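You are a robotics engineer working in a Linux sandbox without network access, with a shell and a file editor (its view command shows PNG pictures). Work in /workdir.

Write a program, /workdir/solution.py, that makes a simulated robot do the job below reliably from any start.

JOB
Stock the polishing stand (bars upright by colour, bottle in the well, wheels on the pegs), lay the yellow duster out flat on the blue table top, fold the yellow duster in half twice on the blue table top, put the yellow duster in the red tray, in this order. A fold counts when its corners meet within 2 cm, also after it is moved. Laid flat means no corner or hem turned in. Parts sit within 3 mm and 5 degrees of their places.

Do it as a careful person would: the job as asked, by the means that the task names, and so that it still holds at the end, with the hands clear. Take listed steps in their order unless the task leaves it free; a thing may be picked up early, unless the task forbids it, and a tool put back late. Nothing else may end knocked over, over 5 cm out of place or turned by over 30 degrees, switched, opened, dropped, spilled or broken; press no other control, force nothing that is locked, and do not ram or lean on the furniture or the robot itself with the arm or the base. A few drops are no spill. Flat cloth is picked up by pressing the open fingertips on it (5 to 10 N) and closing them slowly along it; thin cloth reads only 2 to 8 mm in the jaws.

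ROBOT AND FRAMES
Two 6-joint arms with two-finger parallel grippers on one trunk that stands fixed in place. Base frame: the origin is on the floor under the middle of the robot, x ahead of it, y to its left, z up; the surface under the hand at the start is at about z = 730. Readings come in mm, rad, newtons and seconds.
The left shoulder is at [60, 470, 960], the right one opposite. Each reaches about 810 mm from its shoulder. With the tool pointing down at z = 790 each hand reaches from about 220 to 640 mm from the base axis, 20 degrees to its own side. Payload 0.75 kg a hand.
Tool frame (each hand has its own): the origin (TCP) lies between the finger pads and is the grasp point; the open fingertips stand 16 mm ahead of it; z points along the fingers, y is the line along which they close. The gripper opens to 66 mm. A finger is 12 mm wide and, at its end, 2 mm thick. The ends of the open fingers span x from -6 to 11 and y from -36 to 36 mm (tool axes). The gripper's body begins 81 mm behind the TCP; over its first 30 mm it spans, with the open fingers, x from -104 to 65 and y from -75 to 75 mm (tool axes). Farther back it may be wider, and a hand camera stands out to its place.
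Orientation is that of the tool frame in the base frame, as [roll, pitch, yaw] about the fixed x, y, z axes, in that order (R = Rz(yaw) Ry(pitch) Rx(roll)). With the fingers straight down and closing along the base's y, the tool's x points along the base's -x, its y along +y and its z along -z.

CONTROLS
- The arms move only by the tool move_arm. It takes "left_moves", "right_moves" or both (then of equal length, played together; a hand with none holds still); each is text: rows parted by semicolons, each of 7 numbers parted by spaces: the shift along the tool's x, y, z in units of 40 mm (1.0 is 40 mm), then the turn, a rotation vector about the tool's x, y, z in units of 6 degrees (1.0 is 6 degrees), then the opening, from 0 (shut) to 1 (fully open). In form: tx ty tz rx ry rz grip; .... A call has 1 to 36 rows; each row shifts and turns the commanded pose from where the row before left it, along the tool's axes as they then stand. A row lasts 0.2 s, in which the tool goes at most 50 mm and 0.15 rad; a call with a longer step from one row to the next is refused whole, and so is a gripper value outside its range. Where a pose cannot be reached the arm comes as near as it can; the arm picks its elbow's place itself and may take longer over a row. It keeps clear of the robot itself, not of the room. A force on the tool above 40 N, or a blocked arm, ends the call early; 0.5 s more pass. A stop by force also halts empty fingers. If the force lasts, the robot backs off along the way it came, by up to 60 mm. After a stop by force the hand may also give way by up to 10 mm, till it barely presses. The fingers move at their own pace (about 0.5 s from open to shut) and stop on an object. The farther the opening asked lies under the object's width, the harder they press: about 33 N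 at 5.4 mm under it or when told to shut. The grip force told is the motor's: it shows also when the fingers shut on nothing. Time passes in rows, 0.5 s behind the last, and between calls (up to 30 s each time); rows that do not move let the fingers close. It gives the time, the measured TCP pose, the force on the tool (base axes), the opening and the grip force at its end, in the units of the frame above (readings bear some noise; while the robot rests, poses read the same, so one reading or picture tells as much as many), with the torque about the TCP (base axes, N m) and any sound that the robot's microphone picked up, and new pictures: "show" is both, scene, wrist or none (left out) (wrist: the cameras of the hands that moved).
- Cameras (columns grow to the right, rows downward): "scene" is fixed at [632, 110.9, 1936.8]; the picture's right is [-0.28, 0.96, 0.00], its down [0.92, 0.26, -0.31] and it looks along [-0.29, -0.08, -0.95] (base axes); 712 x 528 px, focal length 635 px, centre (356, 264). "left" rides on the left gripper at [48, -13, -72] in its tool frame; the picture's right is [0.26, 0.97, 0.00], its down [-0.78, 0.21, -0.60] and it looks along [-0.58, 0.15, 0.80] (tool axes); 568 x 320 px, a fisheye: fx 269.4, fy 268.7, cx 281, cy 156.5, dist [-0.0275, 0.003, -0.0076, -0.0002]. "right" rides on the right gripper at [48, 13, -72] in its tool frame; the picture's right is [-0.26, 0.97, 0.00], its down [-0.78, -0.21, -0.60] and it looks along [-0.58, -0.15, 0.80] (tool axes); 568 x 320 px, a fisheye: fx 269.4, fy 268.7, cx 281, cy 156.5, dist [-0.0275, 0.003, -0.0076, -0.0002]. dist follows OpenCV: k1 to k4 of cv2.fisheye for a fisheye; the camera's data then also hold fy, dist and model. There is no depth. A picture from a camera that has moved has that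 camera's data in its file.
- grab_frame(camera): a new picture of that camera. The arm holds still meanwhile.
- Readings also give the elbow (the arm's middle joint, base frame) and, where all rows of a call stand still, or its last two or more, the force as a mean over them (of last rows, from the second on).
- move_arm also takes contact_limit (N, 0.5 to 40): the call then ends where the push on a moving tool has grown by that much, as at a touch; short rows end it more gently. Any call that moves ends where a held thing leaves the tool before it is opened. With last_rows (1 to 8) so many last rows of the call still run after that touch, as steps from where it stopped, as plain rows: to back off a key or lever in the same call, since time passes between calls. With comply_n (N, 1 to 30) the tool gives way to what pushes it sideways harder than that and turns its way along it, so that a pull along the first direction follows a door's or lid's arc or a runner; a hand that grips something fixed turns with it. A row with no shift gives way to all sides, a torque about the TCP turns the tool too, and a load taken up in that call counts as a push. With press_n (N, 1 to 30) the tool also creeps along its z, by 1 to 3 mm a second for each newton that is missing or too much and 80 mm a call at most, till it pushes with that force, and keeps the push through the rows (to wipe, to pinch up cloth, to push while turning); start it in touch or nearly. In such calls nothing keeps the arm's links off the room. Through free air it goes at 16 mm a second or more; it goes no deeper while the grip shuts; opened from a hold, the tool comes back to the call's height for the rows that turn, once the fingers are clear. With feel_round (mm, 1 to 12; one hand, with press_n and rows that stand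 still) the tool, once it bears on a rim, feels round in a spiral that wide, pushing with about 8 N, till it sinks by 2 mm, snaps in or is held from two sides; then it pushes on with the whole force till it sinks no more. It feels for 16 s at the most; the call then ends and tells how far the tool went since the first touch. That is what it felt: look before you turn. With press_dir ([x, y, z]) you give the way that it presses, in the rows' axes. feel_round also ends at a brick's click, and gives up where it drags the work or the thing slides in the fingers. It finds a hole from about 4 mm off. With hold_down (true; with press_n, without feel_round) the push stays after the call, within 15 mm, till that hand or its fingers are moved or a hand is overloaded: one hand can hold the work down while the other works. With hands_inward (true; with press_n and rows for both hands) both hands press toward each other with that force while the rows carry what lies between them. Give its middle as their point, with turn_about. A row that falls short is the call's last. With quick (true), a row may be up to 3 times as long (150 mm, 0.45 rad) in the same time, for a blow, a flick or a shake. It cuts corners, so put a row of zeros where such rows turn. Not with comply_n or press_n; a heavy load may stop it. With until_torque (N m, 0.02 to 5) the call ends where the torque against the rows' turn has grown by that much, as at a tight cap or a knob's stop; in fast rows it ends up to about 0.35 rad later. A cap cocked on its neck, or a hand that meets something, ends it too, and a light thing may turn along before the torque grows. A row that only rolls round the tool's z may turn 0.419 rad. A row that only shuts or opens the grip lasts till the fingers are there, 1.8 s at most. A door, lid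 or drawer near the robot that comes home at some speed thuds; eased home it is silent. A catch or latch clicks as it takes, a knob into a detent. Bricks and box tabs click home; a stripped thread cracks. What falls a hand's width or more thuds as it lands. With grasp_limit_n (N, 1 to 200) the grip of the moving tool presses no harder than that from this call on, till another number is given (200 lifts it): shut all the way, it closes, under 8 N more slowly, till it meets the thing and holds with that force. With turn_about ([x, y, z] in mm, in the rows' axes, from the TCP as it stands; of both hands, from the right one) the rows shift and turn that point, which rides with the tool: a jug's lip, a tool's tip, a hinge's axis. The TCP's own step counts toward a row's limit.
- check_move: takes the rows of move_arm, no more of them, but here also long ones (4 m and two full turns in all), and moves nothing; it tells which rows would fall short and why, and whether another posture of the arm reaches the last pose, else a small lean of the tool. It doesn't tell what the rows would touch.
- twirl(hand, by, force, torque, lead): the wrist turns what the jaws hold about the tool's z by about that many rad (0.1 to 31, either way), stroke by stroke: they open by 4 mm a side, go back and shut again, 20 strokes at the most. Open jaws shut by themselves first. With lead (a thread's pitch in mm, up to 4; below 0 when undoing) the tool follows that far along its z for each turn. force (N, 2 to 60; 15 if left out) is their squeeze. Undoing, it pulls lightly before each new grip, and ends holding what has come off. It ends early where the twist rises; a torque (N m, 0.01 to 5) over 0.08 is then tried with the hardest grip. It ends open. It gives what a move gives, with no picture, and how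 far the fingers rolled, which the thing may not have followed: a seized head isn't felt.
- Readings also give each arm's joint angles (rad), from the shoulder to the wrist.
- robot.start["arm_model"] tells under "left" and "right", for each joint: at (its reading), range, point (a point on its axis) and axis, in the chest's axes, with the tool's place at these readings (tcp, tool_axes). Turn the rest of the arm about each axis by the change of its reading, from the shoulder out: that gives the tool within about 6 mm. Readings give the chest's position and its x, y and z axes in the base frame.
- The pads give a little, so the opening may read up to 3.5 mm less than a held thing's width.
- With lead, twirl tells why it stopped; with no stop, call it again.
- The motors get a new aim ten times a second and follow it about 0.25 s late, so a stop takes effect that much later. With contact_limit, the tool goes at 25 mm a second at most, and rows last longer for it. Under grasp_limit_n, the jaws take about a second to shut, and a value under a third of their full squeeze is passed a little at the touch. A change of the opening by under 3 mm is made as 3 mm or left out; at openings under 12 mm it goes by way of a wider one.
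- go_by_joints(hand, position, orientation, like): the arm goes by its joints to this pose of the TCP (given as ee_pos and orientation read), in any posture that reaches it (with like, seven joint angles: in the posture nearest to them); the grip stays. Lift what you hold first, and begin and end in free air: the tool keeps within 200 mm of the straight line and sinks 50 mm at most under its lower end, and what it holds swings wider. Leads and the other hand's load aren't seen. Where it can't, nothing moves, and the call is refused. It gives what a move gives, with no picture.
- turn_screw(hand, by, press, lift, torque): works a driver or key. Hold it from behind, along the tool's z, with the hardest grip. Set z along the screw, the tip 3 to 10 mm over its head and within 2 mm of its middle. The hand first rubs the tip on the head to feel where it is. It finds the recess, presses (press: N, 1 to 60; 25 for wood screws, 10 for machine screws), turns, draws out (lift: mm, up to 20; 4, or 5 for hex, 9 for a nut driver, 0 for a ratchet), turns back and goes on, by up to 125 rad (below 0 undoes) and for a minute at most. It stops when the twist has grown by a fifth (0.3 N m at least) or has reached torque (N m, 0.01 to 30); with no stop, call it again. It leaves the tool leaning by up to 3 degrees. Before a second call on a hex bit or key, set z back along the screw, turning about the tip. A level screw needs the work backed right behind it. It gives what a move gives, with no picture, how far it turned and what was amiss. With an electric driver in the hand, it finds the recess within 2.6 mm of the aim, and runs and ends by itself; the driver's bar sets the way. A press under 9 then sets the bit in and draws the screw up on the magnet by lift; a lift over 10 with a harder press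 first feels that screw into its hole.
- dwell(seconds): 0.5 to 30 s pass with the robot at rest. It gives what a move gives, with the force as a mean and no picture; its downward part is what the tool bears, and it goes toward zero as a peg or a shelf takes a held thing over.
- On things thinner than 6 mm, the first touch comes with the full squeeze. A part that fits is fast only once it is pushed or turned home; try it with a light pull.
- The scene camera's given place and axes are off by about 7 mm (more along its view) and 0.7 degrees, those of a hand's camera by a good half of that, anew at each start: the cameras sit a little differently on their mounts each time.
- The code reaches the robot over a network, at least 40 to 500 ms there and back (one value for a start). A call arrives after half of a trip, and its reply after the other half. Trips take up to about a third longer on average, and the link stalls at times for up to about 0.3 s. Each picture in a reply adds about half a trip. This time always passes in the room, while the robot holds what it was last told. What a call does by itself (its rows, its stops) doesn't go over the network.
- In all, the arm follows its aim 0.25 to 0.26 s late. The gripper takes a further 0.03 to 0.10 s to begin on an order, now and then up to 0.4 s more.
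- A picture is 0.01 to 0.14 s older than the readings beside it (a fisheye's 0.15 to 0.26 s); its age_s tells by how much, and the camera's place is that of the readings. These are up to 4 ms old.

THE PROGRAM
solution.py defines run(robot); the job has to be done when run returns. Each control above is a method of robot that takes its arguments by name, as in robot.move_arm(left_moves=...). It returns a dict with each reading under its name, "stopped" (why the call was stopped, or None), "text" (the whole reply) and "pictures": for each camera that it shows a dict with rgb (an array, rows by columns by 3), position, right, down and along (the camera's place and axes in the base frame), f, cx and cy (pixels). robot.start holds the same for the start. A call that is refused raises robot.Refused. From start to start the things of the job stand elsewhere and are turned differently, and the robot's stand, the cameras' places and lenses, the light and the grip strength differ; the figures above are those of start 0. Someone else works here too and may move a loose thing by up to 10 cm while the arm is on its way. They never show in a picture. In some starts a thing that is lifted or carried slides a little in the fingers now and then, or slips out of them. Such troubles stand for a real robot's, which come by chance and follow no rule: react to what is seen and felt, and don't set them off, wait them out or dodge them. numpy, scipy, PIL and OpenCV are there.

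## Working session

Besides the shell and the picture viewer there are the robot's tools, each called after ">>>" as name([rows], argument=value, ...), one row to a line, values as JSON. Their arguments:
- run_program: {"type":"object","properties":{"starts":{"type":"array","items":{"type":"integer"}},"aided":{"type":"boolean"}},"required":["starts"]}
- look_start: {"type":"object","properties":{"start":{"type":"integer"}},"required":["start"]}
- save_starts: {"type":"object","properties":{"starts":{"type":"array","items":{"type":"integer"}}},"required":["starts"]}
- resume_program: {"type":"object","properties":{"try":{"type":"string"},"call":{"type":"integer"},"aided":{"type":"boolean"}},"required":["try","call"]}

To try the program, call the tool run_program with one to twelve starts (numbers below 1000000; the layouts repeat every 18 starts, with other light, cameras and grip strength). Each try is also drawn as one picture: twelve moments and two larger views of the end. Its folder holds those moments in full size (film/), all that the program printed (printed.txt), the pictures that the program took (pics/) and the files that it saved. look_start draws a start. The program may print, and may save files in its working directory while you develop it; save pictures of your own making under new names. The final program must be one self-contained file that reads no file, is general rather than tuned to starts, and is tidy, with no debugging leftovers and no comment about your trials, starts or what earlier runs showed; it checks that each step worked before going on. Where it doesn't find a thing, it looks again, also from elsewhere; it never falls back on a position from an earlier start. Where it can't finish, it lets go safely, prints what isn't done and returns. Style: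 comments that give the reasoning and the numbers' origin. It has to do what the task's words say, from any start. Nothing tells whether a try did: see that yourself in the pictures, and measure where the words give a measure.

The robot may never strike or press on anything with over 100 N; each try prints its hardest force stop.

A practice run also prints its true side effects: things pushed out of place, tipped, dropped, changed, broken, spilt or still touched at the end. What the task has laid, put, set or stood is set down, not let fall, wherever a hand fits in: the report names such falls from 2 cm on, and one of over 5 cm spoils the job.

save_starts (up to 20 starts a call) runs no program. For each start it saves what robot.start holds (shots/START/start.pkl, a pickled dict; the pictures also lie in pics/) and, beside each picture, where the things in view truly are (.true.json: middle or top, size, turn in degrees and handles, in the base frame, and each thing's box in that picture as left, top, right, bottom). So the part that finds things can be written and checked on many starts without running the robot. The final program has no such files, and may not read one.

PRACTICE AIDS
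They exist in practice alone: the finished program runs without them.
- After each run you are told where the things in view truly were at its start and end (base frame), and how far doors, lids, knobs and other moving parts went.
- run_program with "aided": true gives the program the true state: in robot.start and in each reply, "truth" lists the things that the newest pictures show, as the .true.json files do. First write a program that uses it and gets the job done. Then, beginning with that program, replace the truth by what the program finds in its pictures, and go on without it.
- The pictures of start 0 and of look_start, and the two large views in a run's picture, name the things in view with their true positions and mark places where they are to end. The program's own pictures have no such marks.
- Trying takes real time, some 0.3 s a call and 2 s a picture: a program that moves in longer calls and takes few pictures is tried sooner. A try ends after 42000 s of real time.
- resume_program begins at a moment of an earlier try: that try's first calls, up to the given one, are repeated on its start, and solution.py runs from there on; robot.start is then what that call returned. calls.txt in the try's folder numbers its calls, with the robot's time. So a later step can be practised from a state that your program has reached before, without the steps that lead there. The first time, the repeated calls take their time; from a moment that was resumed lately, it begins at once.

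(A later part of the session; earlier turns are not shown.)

View /workdir/v/a.png

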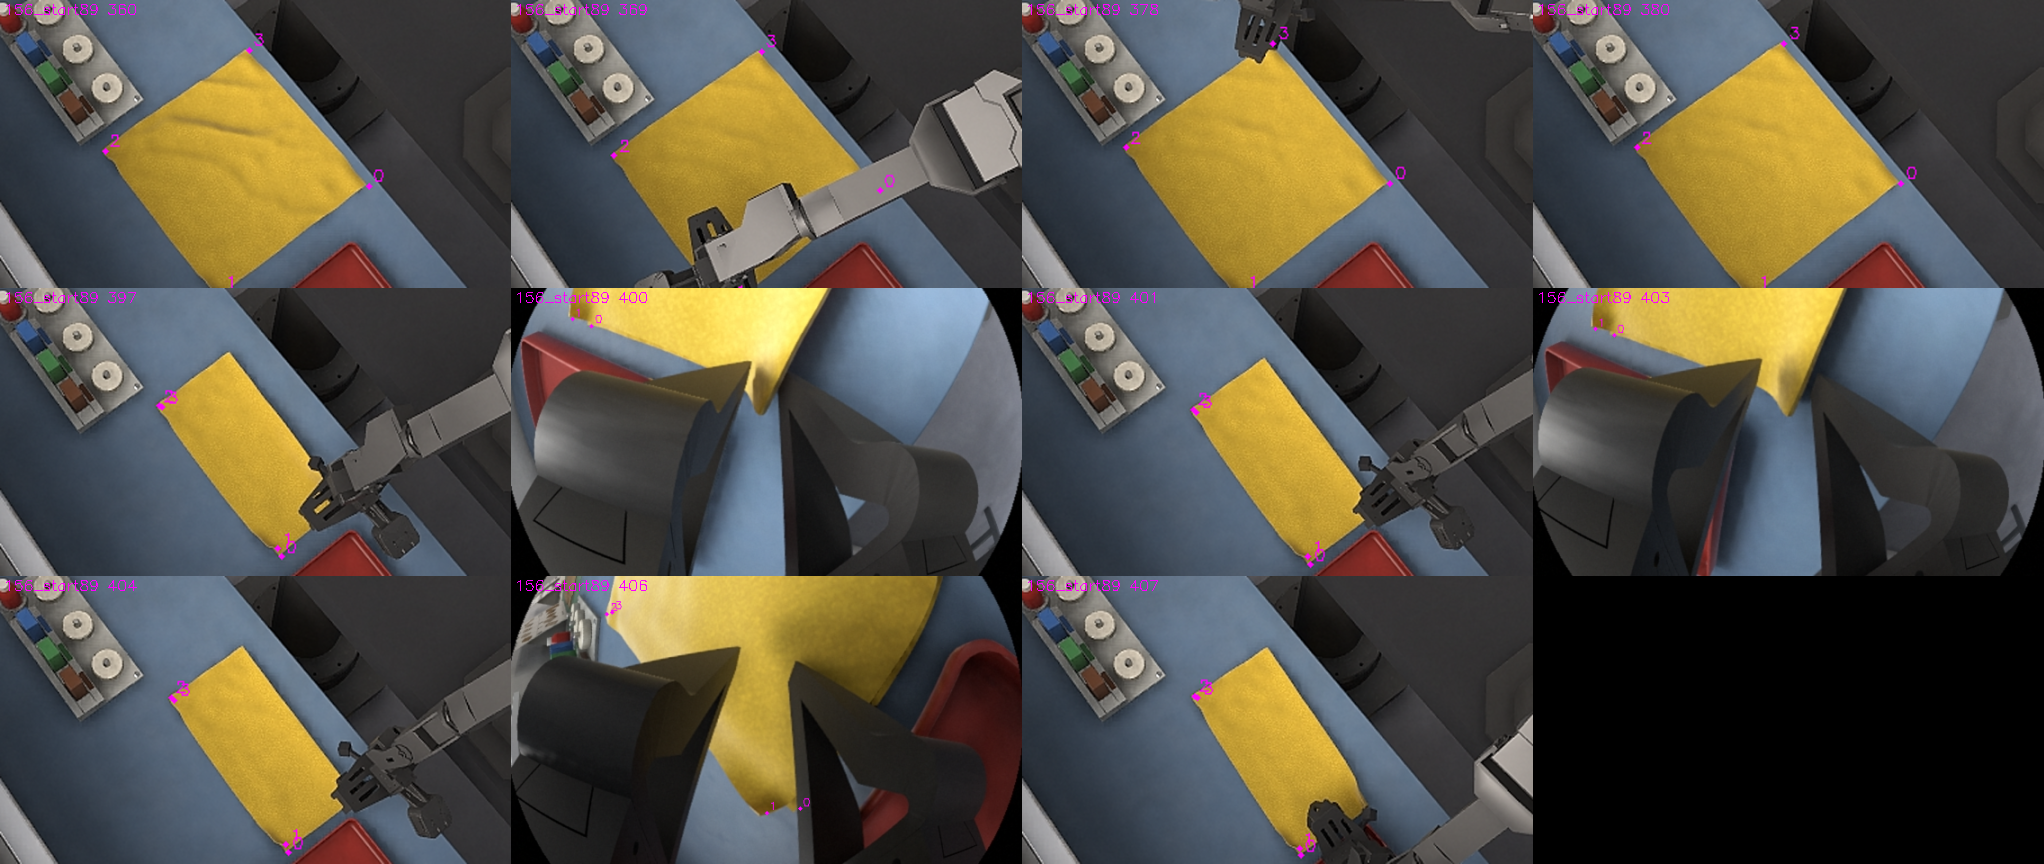

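```bash
cd /workdir && cat dev/t82.py; sed -n 1,103p src/00_head.py | grep -n -A12 -E "^def hand_turn|^def hand_points|HAND_BODY" | head -70; cat src/45_room.py
```

```text
from dry import *
import dry,sys
lib.cloth_truth=lib.report=lambda *a:None
if len(sys.argv)<2: lib.note=lambda *a: print('    ',*a) if 'TIGHT' in a[0] else None
def put(c,m2,angle,scale=(1,1)):
    c=copy.copy(c); m,a,sz=c.frame(); c.outline=((c.outline-m)@np.c_[a,left_of(a)]*scale)@rot_z(angle)[:2,:2].T+m2; c.middle=np.array(m2,float); return c
flat=cloth_in(load('/workdir/runs/101_start41/v223.pkl')); strip=cloth_in(load('/workdir/runs/135_start64/v273.pkl'))
seen=set(); import os; lib.K.update(eval(os.environ.get("KK","{}")))
for run in list(range(48,58))+[61,62]:
    cks=sorted(glob.glob('/workdir/runs/109_start%d/ck*.pkl'%run)); w=restore(cks[1]); key=tuple(np.round((w.table.p[:2]-(43,30))/50))
    if key in seen: continue
    seen.add(key); out=[]
    w.look=lambda *a: types.SimpleNamespace(number=0)
    def stats(tag):
        cols=w.obstacles(); s=tag
        for arm in w.arms:
            P=[p for l in w.log for p in l.get(arm,[])]
            if P: s+=' %s(%.2f %d %d)'%(arm.name[0],min(arm.room(p) for p in P),min(cols.clearance(p(hand_points(8))) for p in P),min(p(HAND_BODY)[:,2].min() for p in P)-730)
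        out.append(s); w.park(); w.log=[]
    try:
        w.fold_first(put(flat,w.bed,0)); end=np.array([SPINE_X,w.bed[1]]); stats('f1')
        w.swivel(put(strip,end+(53,0),0)); mid=(w.log[-3][w.left][-1](PINCH)+w.log[-3][w.right][-1](PINCH))[:2]/2; stats('sw')
        w.fold_second(put(strip,mid,-np.pi/2)); stats('f2')
        w.face_tray(put(strip,(SPINE_X+50 if w.lead[0]<0 else lib.K["far"]-50,mid[1]),0,(1,.5))); g=w.log[-2][w.left][-1](PINCH)[:2]; stats("pl"); w.even_out(put(strip,g,0,(1,.5))); stats("ev")
        w.into_tray(put(strip,(g[0],w.lane[1]-143),0,(1,.5))); stats("tray")
    except Lost: print('LOST',traceback.format_exc()[-400:])
    print(w.table.p[:2].round(),' | '.join(out))
63:def hand_turn(yaw, lean=0.0):
64-    """Tool axes with the jaws level: `lean` swings the fingers from straight down toward heading `yaw`."""
65-    return rot_z(yaw) @ rot_y(-lean) @ DOWN
66-
67-
68-class Pose:
69-    """A rigid placement; `a * b` chains two, `a(points)` carries points into the outer frame."""
70-
71-    def __init__(self, p=(0.0, 0.0, 0.0), R=np.eye(3)):
72-        self.p, self.R = np.array(p, float), np.array(R, float)
73-
74-    def __mul__(self, other):
75-        return Pose(self(other.p), self.R @ other.R)
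# ---------------------------------------------------------------- keeping the hand clear

TIP_X = 3.4                             # the middle of the fingertips along the tool's x
FLIGHT = 105.0                          # over the table; the tallest thing, the bottle in its well, is 86


def spaced(*ranges):
    return np.array(list(itertools.product(*(np.linspace(a, b, int((b - a) / 14) + 2) if b > a else [a]
                                             for a, b in ranges))))


# The gripper's body as described, and a box round the camera.
HAND_BODY = np.vstack([spaced((-104, 65), (-75, 75), (-81, -81)), spaced((30, 72), (-34, 34), (-61, -61)),
                       spaced((72, 72), (-34, 34), (-110, -75)), spaced((65, 65), (-75, 75), (-125, -95)),
                       spaced((-104, -104), (-40, 40), (-125, -95)), spaced((45, 45), (-40, 40), (-200, -140))])


def hand_points(width):
    """Points on the hand in the tool frame. The fingers widen and thicken from their tips on."""
    fingers = [(x, side * (width / 2 + out), TIP - up) for up in range(0, 76, 6) for side in (-1, 1)
               for x in (-1.4 - 0.19 * up, 8.2 + 0.15 * up) for out in (0.0, 2 + 0.6 * up)]
    return np.vstack([fingers, HAND_BODY])


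class Columns:
    """Obstacles as upright columns: (pose, half sizes, rounding, top over the table) each."""

    def __init__(self, columns):
        self.middles = np.array([pose.p[:2] for pose, *_ in columns])
        self.turns = np.exp(-1j * np.array([pose.yaw for pose, *_ in columns]))
        self.halves, self.radii, self.tops = (np.array([column[k] for column in columns], float) for k in (1, 2, 3))

    def clearance(self, points):
        local = ((points[:, None, :2] - self.middles) @ (1, 1j)) * self.turns
        dx, dy = np.abs(local.real) - self.halves[:, 0], np.abs(local.imag) - self.halves[:, 1]
        aside = np.hypot(dx.clip(0), dy.clip(0)) + np.maximum(dx, dy).clip(None, 0) - self.radii
        over = points[:, 2:] - TABLE_Z - self.tops
        return (np.hypot(aside.clip(0), over.clip(0)) + np.maximum(aside, over).clip(None, 0)).min()


class Pilot(Finder):
    """Moves the hands between the things."""

    def obstacles(self, but=None):
        stand = self.stand
        columns = [(on_table(PLATFORM_X - 500, 0), (500, 590), 0, PLATFORM_Z - TABLE_Z),
                   (self.table * Pose((TABLE_HALF[0] + 470, 0, 0)), (500, 2000), 0, 2000),    # the wall's rails
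                   (stand * Pose((np.mean(RACK[:2]), np.mean(RACK[2:]), 0)),
                    (np.ptp(RACK[:2]) / 2, np.ptp(RACK[2:]) / 2), 0, RACK_TOP),
                   (stand * Pose((*WELL, 0)), (0, 0), WELL_RADIUS, RACK_TOP)]
        columns += [(stand * Pose((*peg, 0)), (0, 0), 5, PEG_TOP) for peg in PEGS]
        columns += [(self.tray * Pose(R=rot_z(k * np.pi / 2)) * Pose((TRAY_HALF - 3, 0, 0)), (3, TRAY_HALF), 0, TRAY_RIM)
                    for k in range(4)]
        for part in self.loose + self.seated:
            if part is but:
                continue
            top = part.points[:, 2].max() - TABLE_Z
            if part.upright and part.kind != "bar":
                columns.append((part.pose, (0, 0), SHAPES[part.kind][:, 0].max(), top))
            else:
                (x, y), size, angle = cv2.minAreaRect(part.points[:, :2].astype(np.float32))
                columns.append((on_table(x, y, angle * DEG), np.divide(size, 2), 0, top))
        return Columns(columns)

    def fly(self, arm, goal, load=np.zeros((0, 3)), opening=None, but=None):
        """Swing to a goal, by the lowest arc that keeps the hand and its load (tool frame) clear."""
        columns, here = self.obstacles(but), arm.pose
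        points = np.vstack([hand_points(max(arm.width, opening or 0)), load])
        enough = min(15.0, columns.clearance(here(points)) - 3, columns.clearance(goal(points)) - 3)
        ways = []
        for height in (0, FLIGHT + 10, FLIGHT + 50, FLIGHT + 100):
            a, b = (pose.raised(max(0.0, TABLE_Z + height - pose(points)[:, 2].min())) for pose in (here, goal))
            path = (line(here, a) if a.p[2] > here.p[2] else []) + arm.swing(b, a)
            path += line(b, goal) if b.p[2] > goal.p[2] else []
            ways.append((min(columns.clearance(pose(points)) for pose in path), path))
            if ways[-1][0] > enough:
                break
        return self.play({arm: max(ways, key=lambda way: way[0])[1]}, None if opening is None else {arm: opening})
```

```bash
cd /workdir/dev && cat > t89.py <<'EOF'
from dry import *
seen=set()
for run in list(range(48,58))+[61,62]:
    cks=sorted(glob.glob('/workdir/runs/109_start%d/ck*.pkl'%run)); w=restore(cks[1]); key=tuple(np.round((w.table.p[:2]-(43,30))/50))
    if key in seen or key not in ((9,4),(7,0),(8,2),(9,1)): continue
    seen.add(key); a=w.left; p=np.array([340,w.bed[1]+133]); print(w.table.p[:2].round(),a.low[5],a.high[5])
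    for h,l,pt in ((90,0,0),(90,-20,0),(90,-20,20),(90,-25,32),(90,20,32),(70,-20,32),(70,-6,32),(45,-15,32),(45,-6,35),(20,-6,35),(0,-6,35),(-90,0,35),(-90,-20,35),(-135,0,35),(-180,6,35)):
        q=tips_at(at(p,4.5),h*DEG,l*DEG,-pt*DEG); print('  ',h,l,pt,np.round(a.solve(q)[3:],2).tolist(),'%.2f %d %d'%(a.room(q),w.obstacles().clearance(q(hand_points(8))),q(HAND_BODY)[:,2].min()-730))
EOF
python3 t89.py
```

```text
[387.  33.] -2.97433 2.99433
   90 0 0 [0.0, 0.71, -2.39] 0.51 45 81
   90 -20 0 [-0.7, 0.43, -1.62] 0.23 31 58
   90 -20 20 [3.13, 0.08, 0.83] -1.13 19 29
   90 -25 32 [2.93, 0.45, 1.06] -0.93 5 0
   90 20 32 [0.83, 0.94, 2.86] 0.14 26 24
   70 -20 32 [-2.81, 0.37, 0.92] -0.81 0 10
   70 -6 32 [2.27, 0.26, 1.94] -0.27 9 37
   45 -15 32 [-2.01, 0.37, 0.59] -0.01 0 20
   45 -6 35 [-2.73, 0.31, 1.21] -0.73 0 31
   20 -6 35 [-1.72, 0.44, 0.72] 0.24 -2 31
   0 -6 35 [-1.22, 0.62, 0.58] 0.42 0 31
   -90 0 35 [-0.36, 1.41, 1.07] 0.26 23 40
   -90 -20 35 [-0.13, 1.71, 0.94] 0.10 42 6
   -135 0 35 [-0.02, 1.61, 1.54] 0.17 47 40
   -180 6 35 [0.25, 1.52, 2.06] 0.22 50 35
[437. 129.] -2.97433 2.99433
   90 0 0 [0.0, 0.57, -2.2] 0.37 47 81
   90 -20 0 [-0.85, 0.43, -1.23] 0.23 33 58
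   90 -20 20 [-2.61, 0.25, 0.54] -0.61 19 29
   90 -25 32 [-2.97, 0.63, 0.96] -0.97 3 0
   90 20 32 [1.06, 0.76, 2.67] 0.32 26 24
   70 -20 32 [-2.52, 0.53, 0.94] -0.52 0 10
   70 -6 32 [2.96, 0.38, 1.47] -0.96 9 37
   45 -15 32 [-1.88, 0.5, 0.77] 0.12 0 20
   45 -6 35 [-2.46, 0.47, 1.23] -0.46 0 31
   20 -6 35 [-1.62, 0.54, 0.92] 0.34 0 31
   0 -6 35 [-1.15, 0.69, 0.79] 0.49 0 31
   -90 0 35 [-0.28, 1.31, 1.24] 0.39 15 40
   -90 -20 35 [-0.04, 1.51, 1.07] 0.28 42 6
   -135 0 35 [0.06, 1.39, 1.64] 0.35 49 40
   -180 6 35 [0.33, 1.27, 2.09] 0.41 52 35
[493. 228.] -2.97433 2.99433
   90 0 0 [0.0, 0.47, -1.93] 0.27 47 81
   90 -20 0 [-0.82, 0.48, -0.93] 0.28 33 58
   90 -20 20 [-2.2, 0.37, 0.52] -0.20 36 29
   90 -25 32 [-2.53, 0.73, 1.02] -0.53 12 0
   90 20 32 [1.47, 0.64, 2.41] 0.28 26 24
   70 -20 32 [-2.1, 0.61, 0.96] -0.10 15 10
   70 -6 32 [-2.8, 0.51, 1.36] -0.80 9 37
   45 -15 32 [-1.54, 0.59, 0.82] 0.26 -1 20
   45 -6 35 [-2.05, 0.56, 1.25] -0.05 6 31
   20 -6 35 [-1.33, 0.64, 1.0] 0.33 8 31
   0 -6 35 [-0.94, 0.77, 0.91] 0.49 0 31
   -90 0 35 [-0.16, 1.24, 1.4] 0.46 15 40
   -90 -20 35 [0.08, 1.36, 1.2] 0.40 42 6
   -135 0 35 [0.17, 1.23, 1.75] 0.47 49 40
   -180 6 35 [0.46, 1.07, 2.12] 0.53 51 35
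[486.  80.] -2.97433 2.99433
   90 0 0 [0.0, 0.64, -2.31] 0.44 48 81
   90 -20 0 [-0.79, 0.42, -1.43] 0.22 33 58
   90 -20 20 [-2.82, 0.16, 0.59] -0.82 35 29
   90 -25 32 [3.11, 0.54, 0.98] -1.11 12 0
   90 20 32 [0.92, 0.85, 2.78] 0.22 26 24
   70 -20 32 [-2.68, 0.45, 0.92] -0.68 12 10
   70 -6 32 [2.64, 0.31, 1.65] -0.64 9 37
   45 -15 32 [-1.98, 0.43, 0.69] 0.02 1 20
   45 -6 35 [-2.61, 0.4, 1.21] -0.61 6 31
   20 -6 35 [-1.7, 0.49, 0.84] 0.29 2 31
   0 -6 35 [-1.2, 0.65, 0.69] 0.45 0 31
   -90 0 35 [-0.32, 1.36, 1.16] 0.33 15 40
   -90 -20 35 [-0.09, 1.6, 1.01] 0.20 43 6
   -135 0 35 [0.01, 1.5, 1.59] 0.27 50 40
   -180 6 35 [0.28, 1.39, 2.07] 0.32 53 35
```

```bash
cd /workdir && python3 - <<'EOF'
s=open('dev/folds.py').read()
a=s.index('def creep('); b=s.index('def ulay(')
s=s[:a]+'''def creep(w, along=65., deep=7., pitch=38., z=4., gape=22., speed=6, spy=False):
    arm = w.left; p = w.ends[0]
    path = gliding(arm, [(at(p, 14), -85, 0, 25), (at(p - 4 * X, z), -70, 0, pitch)], 10); note('room', min(map(arm.room, path))); w.bear({arm: path})
    def P(dx, dy, h, width): q = tips_at(at(p + (-dx, dy), z), h * DEG, 0, -pitch * DEG); return q.moved(width / 2 * upper_finger(q))
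    w.play({arm: [P(4, 0, -70, k) for k in (13, gape)]}, {arm: [13, gape]})
    if spy: w.look(arm); peek(w, 'opened')
    w.play({arm: [P(*r, gape) for r in paced([(4, 0, -70), (12, -deep / 2, -50), (22, -deep, -35)], speed)[1:]]}); note(tips(arm), w.obstacles().clearance(arm.pose(hand_points(gape))))
    if spy: w.look(arm); peek(w, 'half')
    w.play({arm: [P(*r, gape) for r in paced([(22, -deep, -35), (along - 10, -deep, -25), (along, -deep, 0)], speed)[1:]]}); note(tips(arm), w.obstacles().clearance(arm.pose(hand_points(gape))))
    if spy: w.look(arm); peek(w, 'crept')
    w.play({arm: [P(along, -deep, 0, k) for k in (13, 6, 6)]}, {arm: [13, 0, 0]}); note('flat grip', arm.width, tips(arm) - (0, 0, 730))
'''+s[b:]
s=s.replace("def f1h(w, cloth, way=-1, x=None):","def f1h(w, cloth, way=-1, x=None, dy=0):").replace("else 412), w.bed[1]]); way","else 412), w.bed[1] + dy]); way")
s=s.replace("def z2(w, c, x=340, cr={}, **k):\n    f1h(w, c, -1, x)","def z2(w, c, x=420, cr={}, **k):\n    f1h(w, c, 1, x, -12)").replace("p0=42.","p0=38.")
open('dev/folds.py','w').write(s)
EOF
cat > dev/queue.txt <<'EOF'
tug(w,c,0,20); c=rel(w,'s'); c=z2(w,c,cr=dict(spy=True),spy=True)
EOF
./b.sh main_k5; sed -i 's/note(traceback.format_exc())/note(traceback.format_exc()[-260:])/' dev/main_k5.py; ./b.sh main_k5
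```

```text
(no output)
```

>>> resume_program(try="142_start89", call=359, aided=true)

```text
start 89: the program ran to its end; ended at 1062 s after 60 calls; force stops 0; side effects: none; picture: runs/157_start89/film.png
truly, at the start (base frame, mm): compound bar middle [407.0, -51.0, 766.0], turned -80.0 degrees; compound bar middle [421.0, -119.0, 766.0], turned -76.0 degrees; compound bar middle [377.0, 6.0, 766.0], turned -104.0 degrees; felt wheel middle [392.0, 130.0, 739.0], turned 67.0 degrees; felt wheel middle [311.0, -42.0, 739.0], turned -116.0 degrees; felt wheel middle [343.0, -187.0, 739.0], turned 129.0 degrees; polish bottle middle [435.0, -208.0, 770.0], turned -18.0 degrees; yellow duster middle [508.0, 230.0, 747.0], its own corners [[535.0, 212.0, 731.0], [530.0, 92.0, 731.0], [436.0, 222.0, 767.0], [556.0, 347.0, 731.0]], 30% lying open; blue table top top [492.0, 230.0, 730.0], turned 90.0 degrees; red tray top [450.0, 525.0, 734.0], turned 90.0 degrees; red tray middle [450.0, 525.0, 742.0], turned -90.0 degrees
truly, at the end (base frame, mm): compound bar middle [561.0, 9.0, 774.0], turned -90.0 degrees; compound bar middle [562.0, -51.0, 774.0], turned -90.0 degrees; compound bar middle [562.0, -112.0, 774.0], turned -89.0 degrees; felt wheel middle [500.0, -79.0, 747.0], turned 28.0 degrees; felt wheel middle [500.0, 4.0, 747.0], turned -77.0 degrees; felt wheel middle [500.0, -164.0, 747.0], turned 98.0 degrees; polish bottle middle [561.0, -180.0, 778.0], turned -14.0 degrees; yellow duster middle [352.0, 141.0, 736.0], its own corners [[264.0, 70.0, 735.0], [273.0, 91.0, 748.0], [314.0, 66.0, 731.0], [298.0, 70.0, 734.0]], 29% lying open; blue table top top [492.0, 230.0, 730.0], turned 90.0 degrees; red tray top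 [450.0, 525.0, 734.0], turned 90.0 degrees; brown spares box left back ear middle [322.0, -645.0, 731.0], turned to 0.0 degrees (shut 90.0, open 0.0); brown spares box left lid wing middle [332.0, -535.0, 731.0], turned to 0.0 degrees (shut 90.0, open 0.0); brown spares box left side middle [322.0, -757.0, 731.0], turned to 0.0 degrees (shut 90.0, open 0.0); brown spares box back wall middle [428.0, -645.0, 731.0], turned to -0.0 degrees (shut 90.0, open 0.0); brown spares box lid middle [428.0, -538.0, 731.0], turned to 0.0 degrees (shut 90.0, open 0.0); brown spares box middle [428.0, -757.0, 731.0], turned 0.0 degrees
truly, parts that move: brown spares box left back ear turns from 90 (shut) to 0 (open) degrees: 0 at the start, 0 to 0 on the way, 0 at the end; brown spares box left lid wing turns from 90 (shut) to 0 (open) degrees: 0 at the start, 0 to 0 on the way, 0 at the end; brown spares box left side turns from 90 (shut) to 0 (open) degrees: 0 at the start, 0 to 0 on the way, 0 at the end; brown spares box back wall turns from 90 (shut) to 0 (open) degrees: -0 at the start, -0 to -0 on the way, -0 at the end; brown spares box lid turns from 90 (shut) to 0 (open) degrees: 0 at the start, 0 to 0 on the way, 0 at the end
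```

```bash
cd /workdir && dev/o.sh | grep -v jaws; dev/last.sh 10 4 0.8
```

```text
08:29
runs/157_start89
[359 JOB tug(w,c,0,20); c=rel(w,'s'); c=z2(w,c,cr=dict(spy=True),spy=True)
[380 = s [[-150,152,1],[132,145,19],[144,-143,1],[-149,-143,2]] top 19 GAP [] [294. 295.] short 11 fill 0.997 0 None
[389 pinched both 2.90 4.50
[397 f1 [[283,362,1],[288,356,1],[308,61,1],[294,66,2]] top 27.00
[397 room 0.30
[401 opened [[280,359,3],[285,354,1],[308,61,1],[294,66,2]] top 17.00
[402 [386.6 335.9 742.2] 10.30
[404 half [[280,360,3],[285,354,1],[308,61,1],[294,66,2]] top 27.00
[405 [350.4 334.8 743.4] 8.46
[407 crept [[262,351,3],[268,346,1],[311,59,1],[298,63,2]] top 31.00
[408 flat grip 4.00 [349.3 338.    7.3]
[410 apex [[290,274,97],[305,270,86],[314,66,1],[300,71,2]] top 149.00
[412 a140 [[264,107,67],[275,134,59],[314,66,1],[300,71,2]] top 97.00
[412 room -0.08 23.05
[414 down [[266,72,21],[276,92,24],[314,66,1],[299,70,3]] top 47.00
[419 = z2 [[-87,-69,5],[-79,-48,18],[-37,-70,1],[-53,-67,4]] top 23 GAP [51 50] [164. 152.] short 30 fill 0.971 -4 None
```

View /workdir/v/a.png

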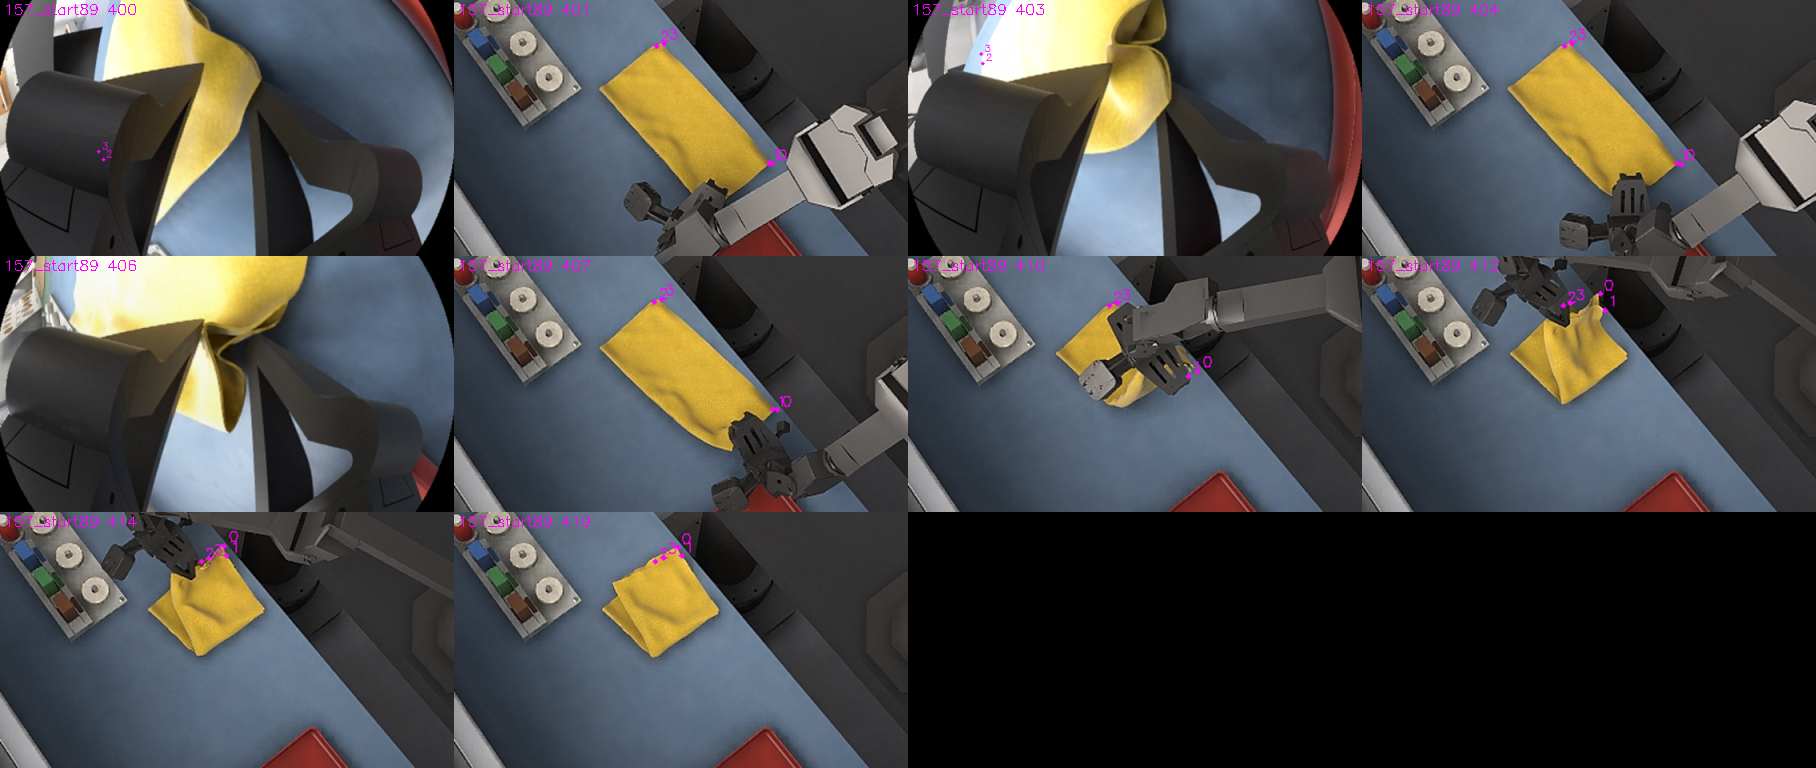

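```bash
cd /workdir && cat >> dev/folds.py <<'EOF'
def regrip(w, along=14., deep=8., pitch=38., z=4., gape=20., speed=10, spy=False):
    arm = w.left; p = w.ends[0]
    w.bear({arm: gliding(arm, [(at(p, 14), -88, 0, 25), (at(p, z), -80, 0, pitch)], 10)})
    def P(dx, dy, h, width): q = tips_at(at(p + (-dx, dy), z), h * DEG, 0, -pitch * DEG); return q.moved(width / 2 * upper_finger(q))
    w.play({arm: [P(0, 0, -80, k) for k in (13, gape)]}, {arm: [13, gape]})
    w.play({arm: [P(*r, gape) for r in paced([(0, 0, -80), (along * 0.7, -deep / 2, -45), (along, -deep, 0)], speed)[1:]]})
    if spy: w.look(arm); peek(w, 'crept')
    w.play({arm: [P(along, -deep, 0, k) for k in (13, 6, 6)]}, {arm: [13, 0, 0]}); note('flat grip', arm.width, tips(arm) - (0, 0, 730))
    if spy: w.look(arm)
def ulay(w, R=126., over=2., p0=38., p1=30., low=14., speed=14, spy=False, top=None, bulge=30, dx=0, lean=15):
    arm = w.left; O = np.array([tips(arm)[0], np.mean(w.ends, 0)[1]]) + dx * w.lead; L = tips(arm)[1] - O[1]
    S = lambda a: (at(O + R * np.cos(a * DEG) * Y - bulge * np.sin(a * DEG) * w.lead, (top or R) * np.sin(a * DEG)), 0, -w.lead[0] * lean * np.sin(a * DEG), np.interp(a, (0, 40, 90, 130, 180), (p0, p0, 0, -p1, -p1)))
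    path = gliding(arm, [S(a) for a in (20, 45, 70, 90)], speed); note('room', min(map(arm.room, path))); w.bear({arm: path})
    if spy: peek(w, 'apex')
    w.bear({arm: gliding(arm, [S(a) for a in (115, 140)], speed)})
    if spy: peek(w, 'a140')
    path = gliding(arm, [S(160), (at(O - (L + over) * Y, low), 0, 0, -p1)], speed); note('room', min(map(arm.room, path)), w.obstacles().clearance(path[-1](hand_points(8))))
    w.bear({arm: path})
    if spy: peek(w, 'down')
    comb(w, arm, -Y, 24, 15); w.side = 1
def z3(w, c, x=412, cr={}, **k):
    f1h(w, c, 1, x, -5); comb(w, w.right, w.lead); w.park(w.right); peek(w, 'f1'); regrip(w, **cr); ulay(w, **k); return rel(w, 'z3')
EOF
cat > dev/queue.txt <<'EOF'
tug(w,c,0,20); c=rel(w,'s'); c=z3(w,c,cr=dict(spy=True),spy=True,R=124,dx=6,p1=22,lean=0)
EOF
./b.sh main_k5
```

```text
(no output)
```

>>> resume_program(try="142_start89", call=359, aided=true)

```text
start 89: the program ran to its end; ended at 1058 s after 55 calls; force stops 0; side effects: none; picture: runs/158_start89/film.png
truly, at the start (base frame, mm): compound bar middle [407.0, -51.0, 766.0], turned -80.0 degrees; compound bar middle [421.0, -119.0, 766.0], turned -76.0 degrees; compound bar middle [377.0, 6.0, 766.0], turned -104.0 degrees; felt wheel middle [392.0, 130.0, 739.0], turned 67.0 degrees; felt wheel middle [311.0, -42.0, 739.0], turned -116.0 degrees; felt wheel middle [343.0, -187.0, 739.0], turned 129.0 degrees; polish bottle middle [435.0, -208.0, 770.0], turned -18.0 degrees; yellow duster middle [508.0, 230.0, 747.0], its own corners [[535.0, 212.0, 731.0], [530.0, 92.0, 731.0], [436.0, 222.0, 767.0], [556.0, 347.0, 731.0]], 30% lying open; blue table top top [492.0, 230.0, 730.0], turned 90.0 degrees; red tray top [450.0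, 525.0, 734.0], turned 90.0 degrees; red tray middle [450.0, 525.0, 742.0], turned -90.0 degrees
truly, at the end (base frame, mm): compound bar middle [561.0, 9.0, 774.0], turned -90.0 degrees; compound bar middle [562.0, -51.0, 774.0], turned -90.0 degrees; compound bar middle [562.0, -112.0, 774.0], turned -89.0 degrees; felt wheel middle [500.0, -79.0, 747.0], turned 28.0 degrees; felt wheel middle [500.0, 4.0, 747.0], turned -77.0 degrees; felt wheel middle [500.0, -164.0, 747.0], turned 98.0 degrees; polish bottle middle [561.0, -180.0, 778.0], turned -14.0 degrees; yellow duster middle [358.0, 149.0, 736.0], its own corners [[265.0, 94.0, 734.0], [373.0, 196.0, 744.0], [300.0, 70.0, 731.0], [294.0, 73.0, 734.0]], 27% lying open; blue table top top [492.0, 230.0, 730.0], turned 90.0 degrees; red tray top [450.0, 525.0, 734.0], turned 90.0 degrees; brown spares box left back ear middle [322.0, -645.0, 731.0], turned to 0.0 degrees (shut 90.0, open 0.0); brown spares box left lid wing middle [332.0, -535.0, 731.0], turned to 0.0 degrees (shut 90.0, open 0.0); brown spares box left side middle [322.0, -757.0, 731.0], turned to 0.0 degrees (shut 90.0, open 0.0); brown spares box back wall middle [428.0, -645.0, 731.0], turned to -0.0 degrees (shut 90.0, open 0.0); brown spares box lid middle [428.0, -538.0, 731.0], turned to 0.0 degrees (shut 90.0, open 0.0); brown spares box middle [428.0, -757.0, 731.0], turned 0.0 degrees
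truly, parts that move: brown spares box left back ear turns from 90 (shut) to 0 (open) degrees: 0 at the start, 0 to 0 on the way, 0 at the end; brown spares box left lid wing turns from 90 (shut) to 0 (open) degrees: 0 at the start, 0 to 0 on the way, 0 at the end; brown spares box left side turns from 90 (shut) to 0 (open) degrees: 0 at the start, 0 to 0 on the way, 0 at the end; brown spares box back wall turns from 90 (shut) to 0 (open) degrees: -0 at the start, -0 to -0 on the way, -0 at the end; brown spares box lid turns from 90 (shut) to 0 (open) degrees: 0 at the start, 0 to 0 on the way, 0 at the end
```

```bash
cd /workdir && dev/o.sh | grep -v jaws; dev/last.sh 8 4 0.8
```

```text
08:34
runs/158_start89
[359 JOB tug(w,c,0,20); c=rel(w,'s'); c=z3(w,c,cr=dict(spy=True),spy=True,R=124,dx=6,p1=22,lean=0)
[380 = s [[-150,152,1],[131,144,19],[144,-143,1],[-149,-142,2]] top 19 GAP [] [295. 295.] short 12 fill 0.996 0 None
[389 pinched both 2.30 2.90
[397 f1 [[277,368,1],[283,366,1],[295,70,1],[288,73,4]] top 27.00
[402 crept [[273,365,2],[279,363,1],[295,70,1],[288,73,4]] top 29.00
[403 flat grip 2.50 [390.3 344.7   5.8]
[404 room 0.54
[406 apex [[287,279,37],[365,271,24],[298,72,1],[291,75,4]] top 146.00
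[408 a140 [[270,98,5],[356,219,19],[298,72,1],[291,75,4]] top 100.00
[408 room 0.11 38.36
[410 down [[265,94,4],[367,203,20],[300,70,1],[294,73,4]] top 39.00
[414 = z3 [[-93,-48,4],[15,55,14],[-58,-72,1],[-64,-69,4]] top 27 GAP [43 42] [163. 147.] short 25 fill 0.976 0 None
```

View /workdir/v/a.png

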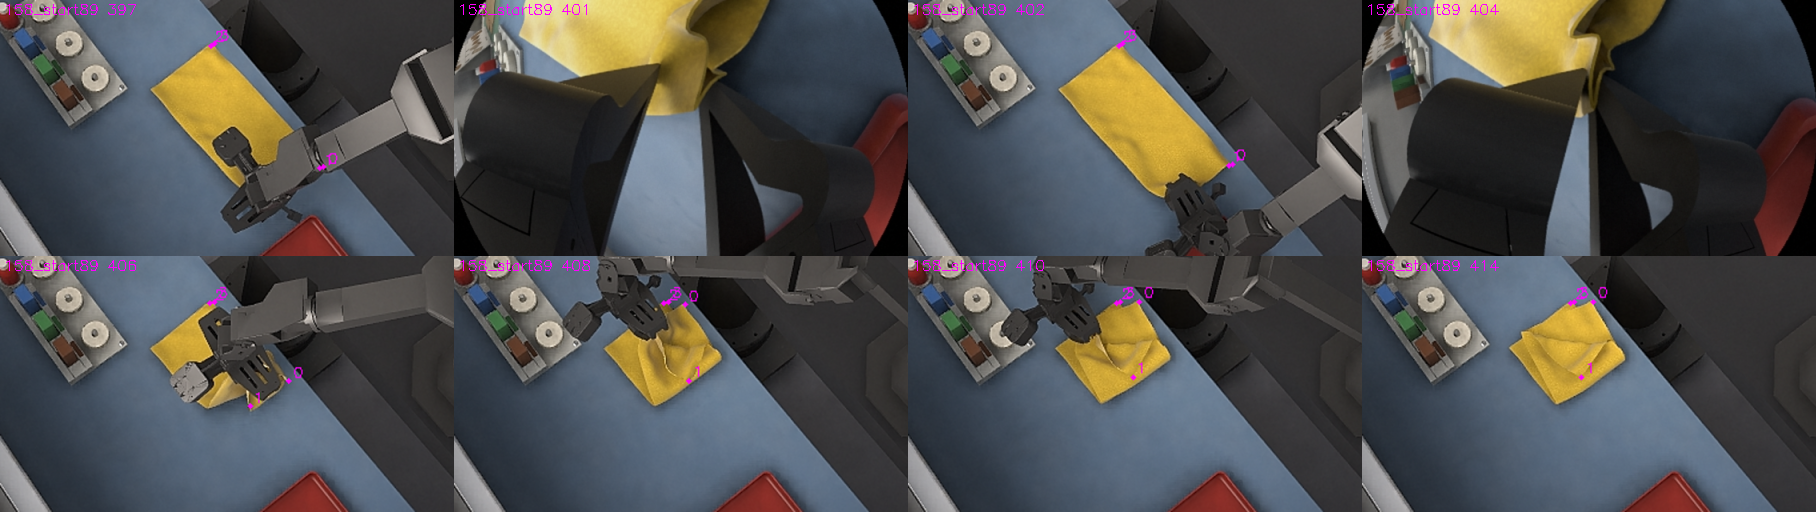

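```bash
cd /workdir && cat >> dev/folds.py <<'EOF'
def ruck(w, c, at0=20., push=32., inset=14., force=3):
    m, ahead, size = c.frame(); left = left_of(ahead); M = m - size[0] / 2 * ahead + size[1] / 2 * left
    drag(w, M + at0 * ahead - inset * left, push * ahead, force, 3); w.strip = m, ahead, size, M
def tunnel(w, along=76., deep=20., pitch=34., z=5., gape=40., close=True):
    arm = w.left; m, ahead, size, M = w.strip; left = left_of(ahead)
    def P(d, width, z=z): q = tips_at(at(M + along * ahead - d * left, z), angle_of(ahead), -8 * DEG, -pitch * DEG); return q.moved(width / 2 * upper_finger(q))
    note('clear', [w.obstacles().clearance(P(d, gape, h)(hand_points(gape))) for d, h in ((-8, 14), (5, 8), (deep, z))])
    w.fly(arm, P(-8, gape, 70), opening=gape); w.go(arm, P(-8, gape, 14), speed=15); w.look(arm)
    if not close: return
    w.go(arm, P(5, gape, 8), P(deep, gape), speed=6); w.look(arm)
    widths = closing(gape, 7); w.play({arm: [P(deep, max(k, 6), z + 6 * (1 - k / gape)) for k in widths]}, {arm: widths}); note('flat grip', arm.width, tips(arm) - (0, 0, 730)); w.look(arm); peek(w, 'held')
    w.ends = m, m; w.lead = -X
EOF
cat > dev/queue.txt <<'EOF'
tug(w,c,0,20); c=rel(w,'s'); w.fold_first(c); c=rel(w,'f1'); ruck(w,c); rel(w,'ruck'); tunnel(w); ulay(w,spy=True,R=126,p0=34,p1=22,lean=0,bulge=0,dx=16); rel(w,'u')
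EOF
./b.sh main_k5
```

```text
(no output)
```

>>> resume_program(try="142_start89", call=359, aided=true)

```text
start 89: the program ran to its end; ended at 1066 s after 58 calls; force stops 0; side effects: none; picture: runs/159_start89/film.png
truly, at the start (base frame, mm): compound bar middle [407.0, -51.0, 766.0], turned -80.0 degrees; compound bar middle [421.0, -119.0, 766.0], turned -76.0 degrees; compound bar middle [377.0, 6.0, 766.0], turned -104.0 degrees; felt wheel middle [392.0, 130.0, 739.0], turned 67.0 degrees; felt wheel middle [311.0, -42.0, 739.0], turned -116.0 degrees; felt wheel middle [343.0, -187.0, 739.0], turned 129.0 degrees; polish bottle middle [435.0, -208.0, 770.0], turned -18.0 degrees; yellow duster middle [508.0, 230.0, 747.0], its own corners [[535.0, 212.0, 731.0], [530.0, 92.0, 731.0], [436.0, 222.0, 767.0], [556.0, 347.0, 731.0]], 30% lying open; blue table top top [492.0, 230.0, 730.0], turned 90.0 degrees; red tray top [450.0, 525.0, 734.0], turned 90.0 degrees; red tray middle [450.0, 525.0, 742.0], turned -90.0 degrees
truly, at the end (base frame, mm): compound bar middle [561.0, 9.0, 774.0], turned -90.0 degrees; compound bar middle [562.0, -51.0, 774.0], turned -90.0 degrees; compound bar middle [562.0, -112.0, 774.0], turned -89.0 degrees; felt wheel middle [500.0, -79.0, 747.0], turned 28.0 degrees; felt wheel middle [500.0, 4.0, 747.0], turned -77.0 degrees; felt wheel middle [500.0, -164.0, 747.0], turned 98.0 degrees; polish bottle middle [561.0, -180.0, 778.0], turned -14.0 degrees; yellow duster middle [387.0, 230.0, 733.0], its own corners [[465.0, 375.0, 732.0], [461.0, 363.0, 750.0], [444.0, 78.0, 736.0], [442.0, 83.0, 731.0]], 50% lying open; blue table top top [492.0, 230.0, 730.0], turned 90.0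 degrees; red tray top [450.0, 525.0, 734.0], turned 90.0 degrees; brown spares box left back ear middle [322.0, -645.0, 731.0], turned to 0.0 degrees (shut 90.0, open 0.0); brown spares box left lid wing middle [332.0, -535.0, 731.0], turned to 0.0 degrees (shut 90.0, open 0.0); brown spares box left side middle [322.0, -757.0, 731.0], turned to 0.0 degrees (shut 90.0, open 0.0); brown spares box back wall middle [428.0, -645.0, 731.0], turned to -0.0 degrees (shut 90.0, open 0.0); brown spares box lid middle [428.0, -538.0, 731.0], turned to 0.0 degrees (shut 90.0, open 0.0); brown spares box middle [428.0, -757.0, 731.0], turned 0.0 degrees
truly, parts that move: brown spares box left back ear turns from 90 (shut) to 0 (open) degrees: 0 at the start, 0 to 0 on the way, 0 at the end; brown spares box left lid wing turns from 90 (shut) to 0 (open) degrees: 0 at the start, 0 to 0 on the way, 0 at the end; brown spares box left side turns from 90 (shut) to 0 (open) degrees: 0 at the start, 0 to 0 on the way, 0 at the end; brown spares box back wall turns from 90 (shut) to 0 (open) degrees: -0 at the start, -0 to -0 on the way, -0 at the end; brown spares box lid turns from 90 (shut) to 0 (open) degrees: 0 at the start, 0 to 0 on the way, 0 at the end
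```

```bash
cd /workdir && dev/o.sh | grep -v jaws; dev/last.sh 9 5 0.75
```

```text
08:38
runs/159_start89
[359 JOB tug(w,c,0,20); c=rel(w,'s'); w.fold_first(c); c=rel(w,'f1'); ruck(w,c); rel(w,'ruck'); tunnel(w); ulay(w,spy=True,R=126,p0=34,p1=22,lean=0,bulge=0,dx=16); rel(w,'u')
[380 = s [[-150,152,1],[131,144,19],[144,-143,1],[-149,-142,2]] top 19 GAP [] [294. 295.] short 13 fill 0.996 -1 None
[389 pinched both 2.30 3.20
[398 = f1 [[63,156,2],[60,144,20],[68,-145,6],[66,-141,1]] top 20 GAP [(22,12),(7,4)] [149. 300.] short 7 fill 0.992 0 None
[408 = ruck [[64,153,2],[61,141,20],[69,-144,6],[67,-139,1]] top 20 GAP [(21,12),(7,5)] [149. 299.] short 7 fill 0.991 -5 None
[408 clear [np.float64(1.2337378444921114),np.float64(0.7961163862526064),np.float64(3.3631857882203477)]
[414 flat grip 0.00 [379.2 355.8  11.4]
[416 held [[465,375,2],[461,363,20],[444,78,6],[442,83,1]] top 20.00
[416 room 0.47
[417                                                                  ~~~~~~^^^^^^^^^^^^^
  File "solution.py",line 1928,in bear
    self.check_hold(*paths)
    ~~~~~~~~~~~~~~~^^^^^^^^
  File "solution.py",line 1932,in check_hold
    raise Lost
<run_path>.Lost
```

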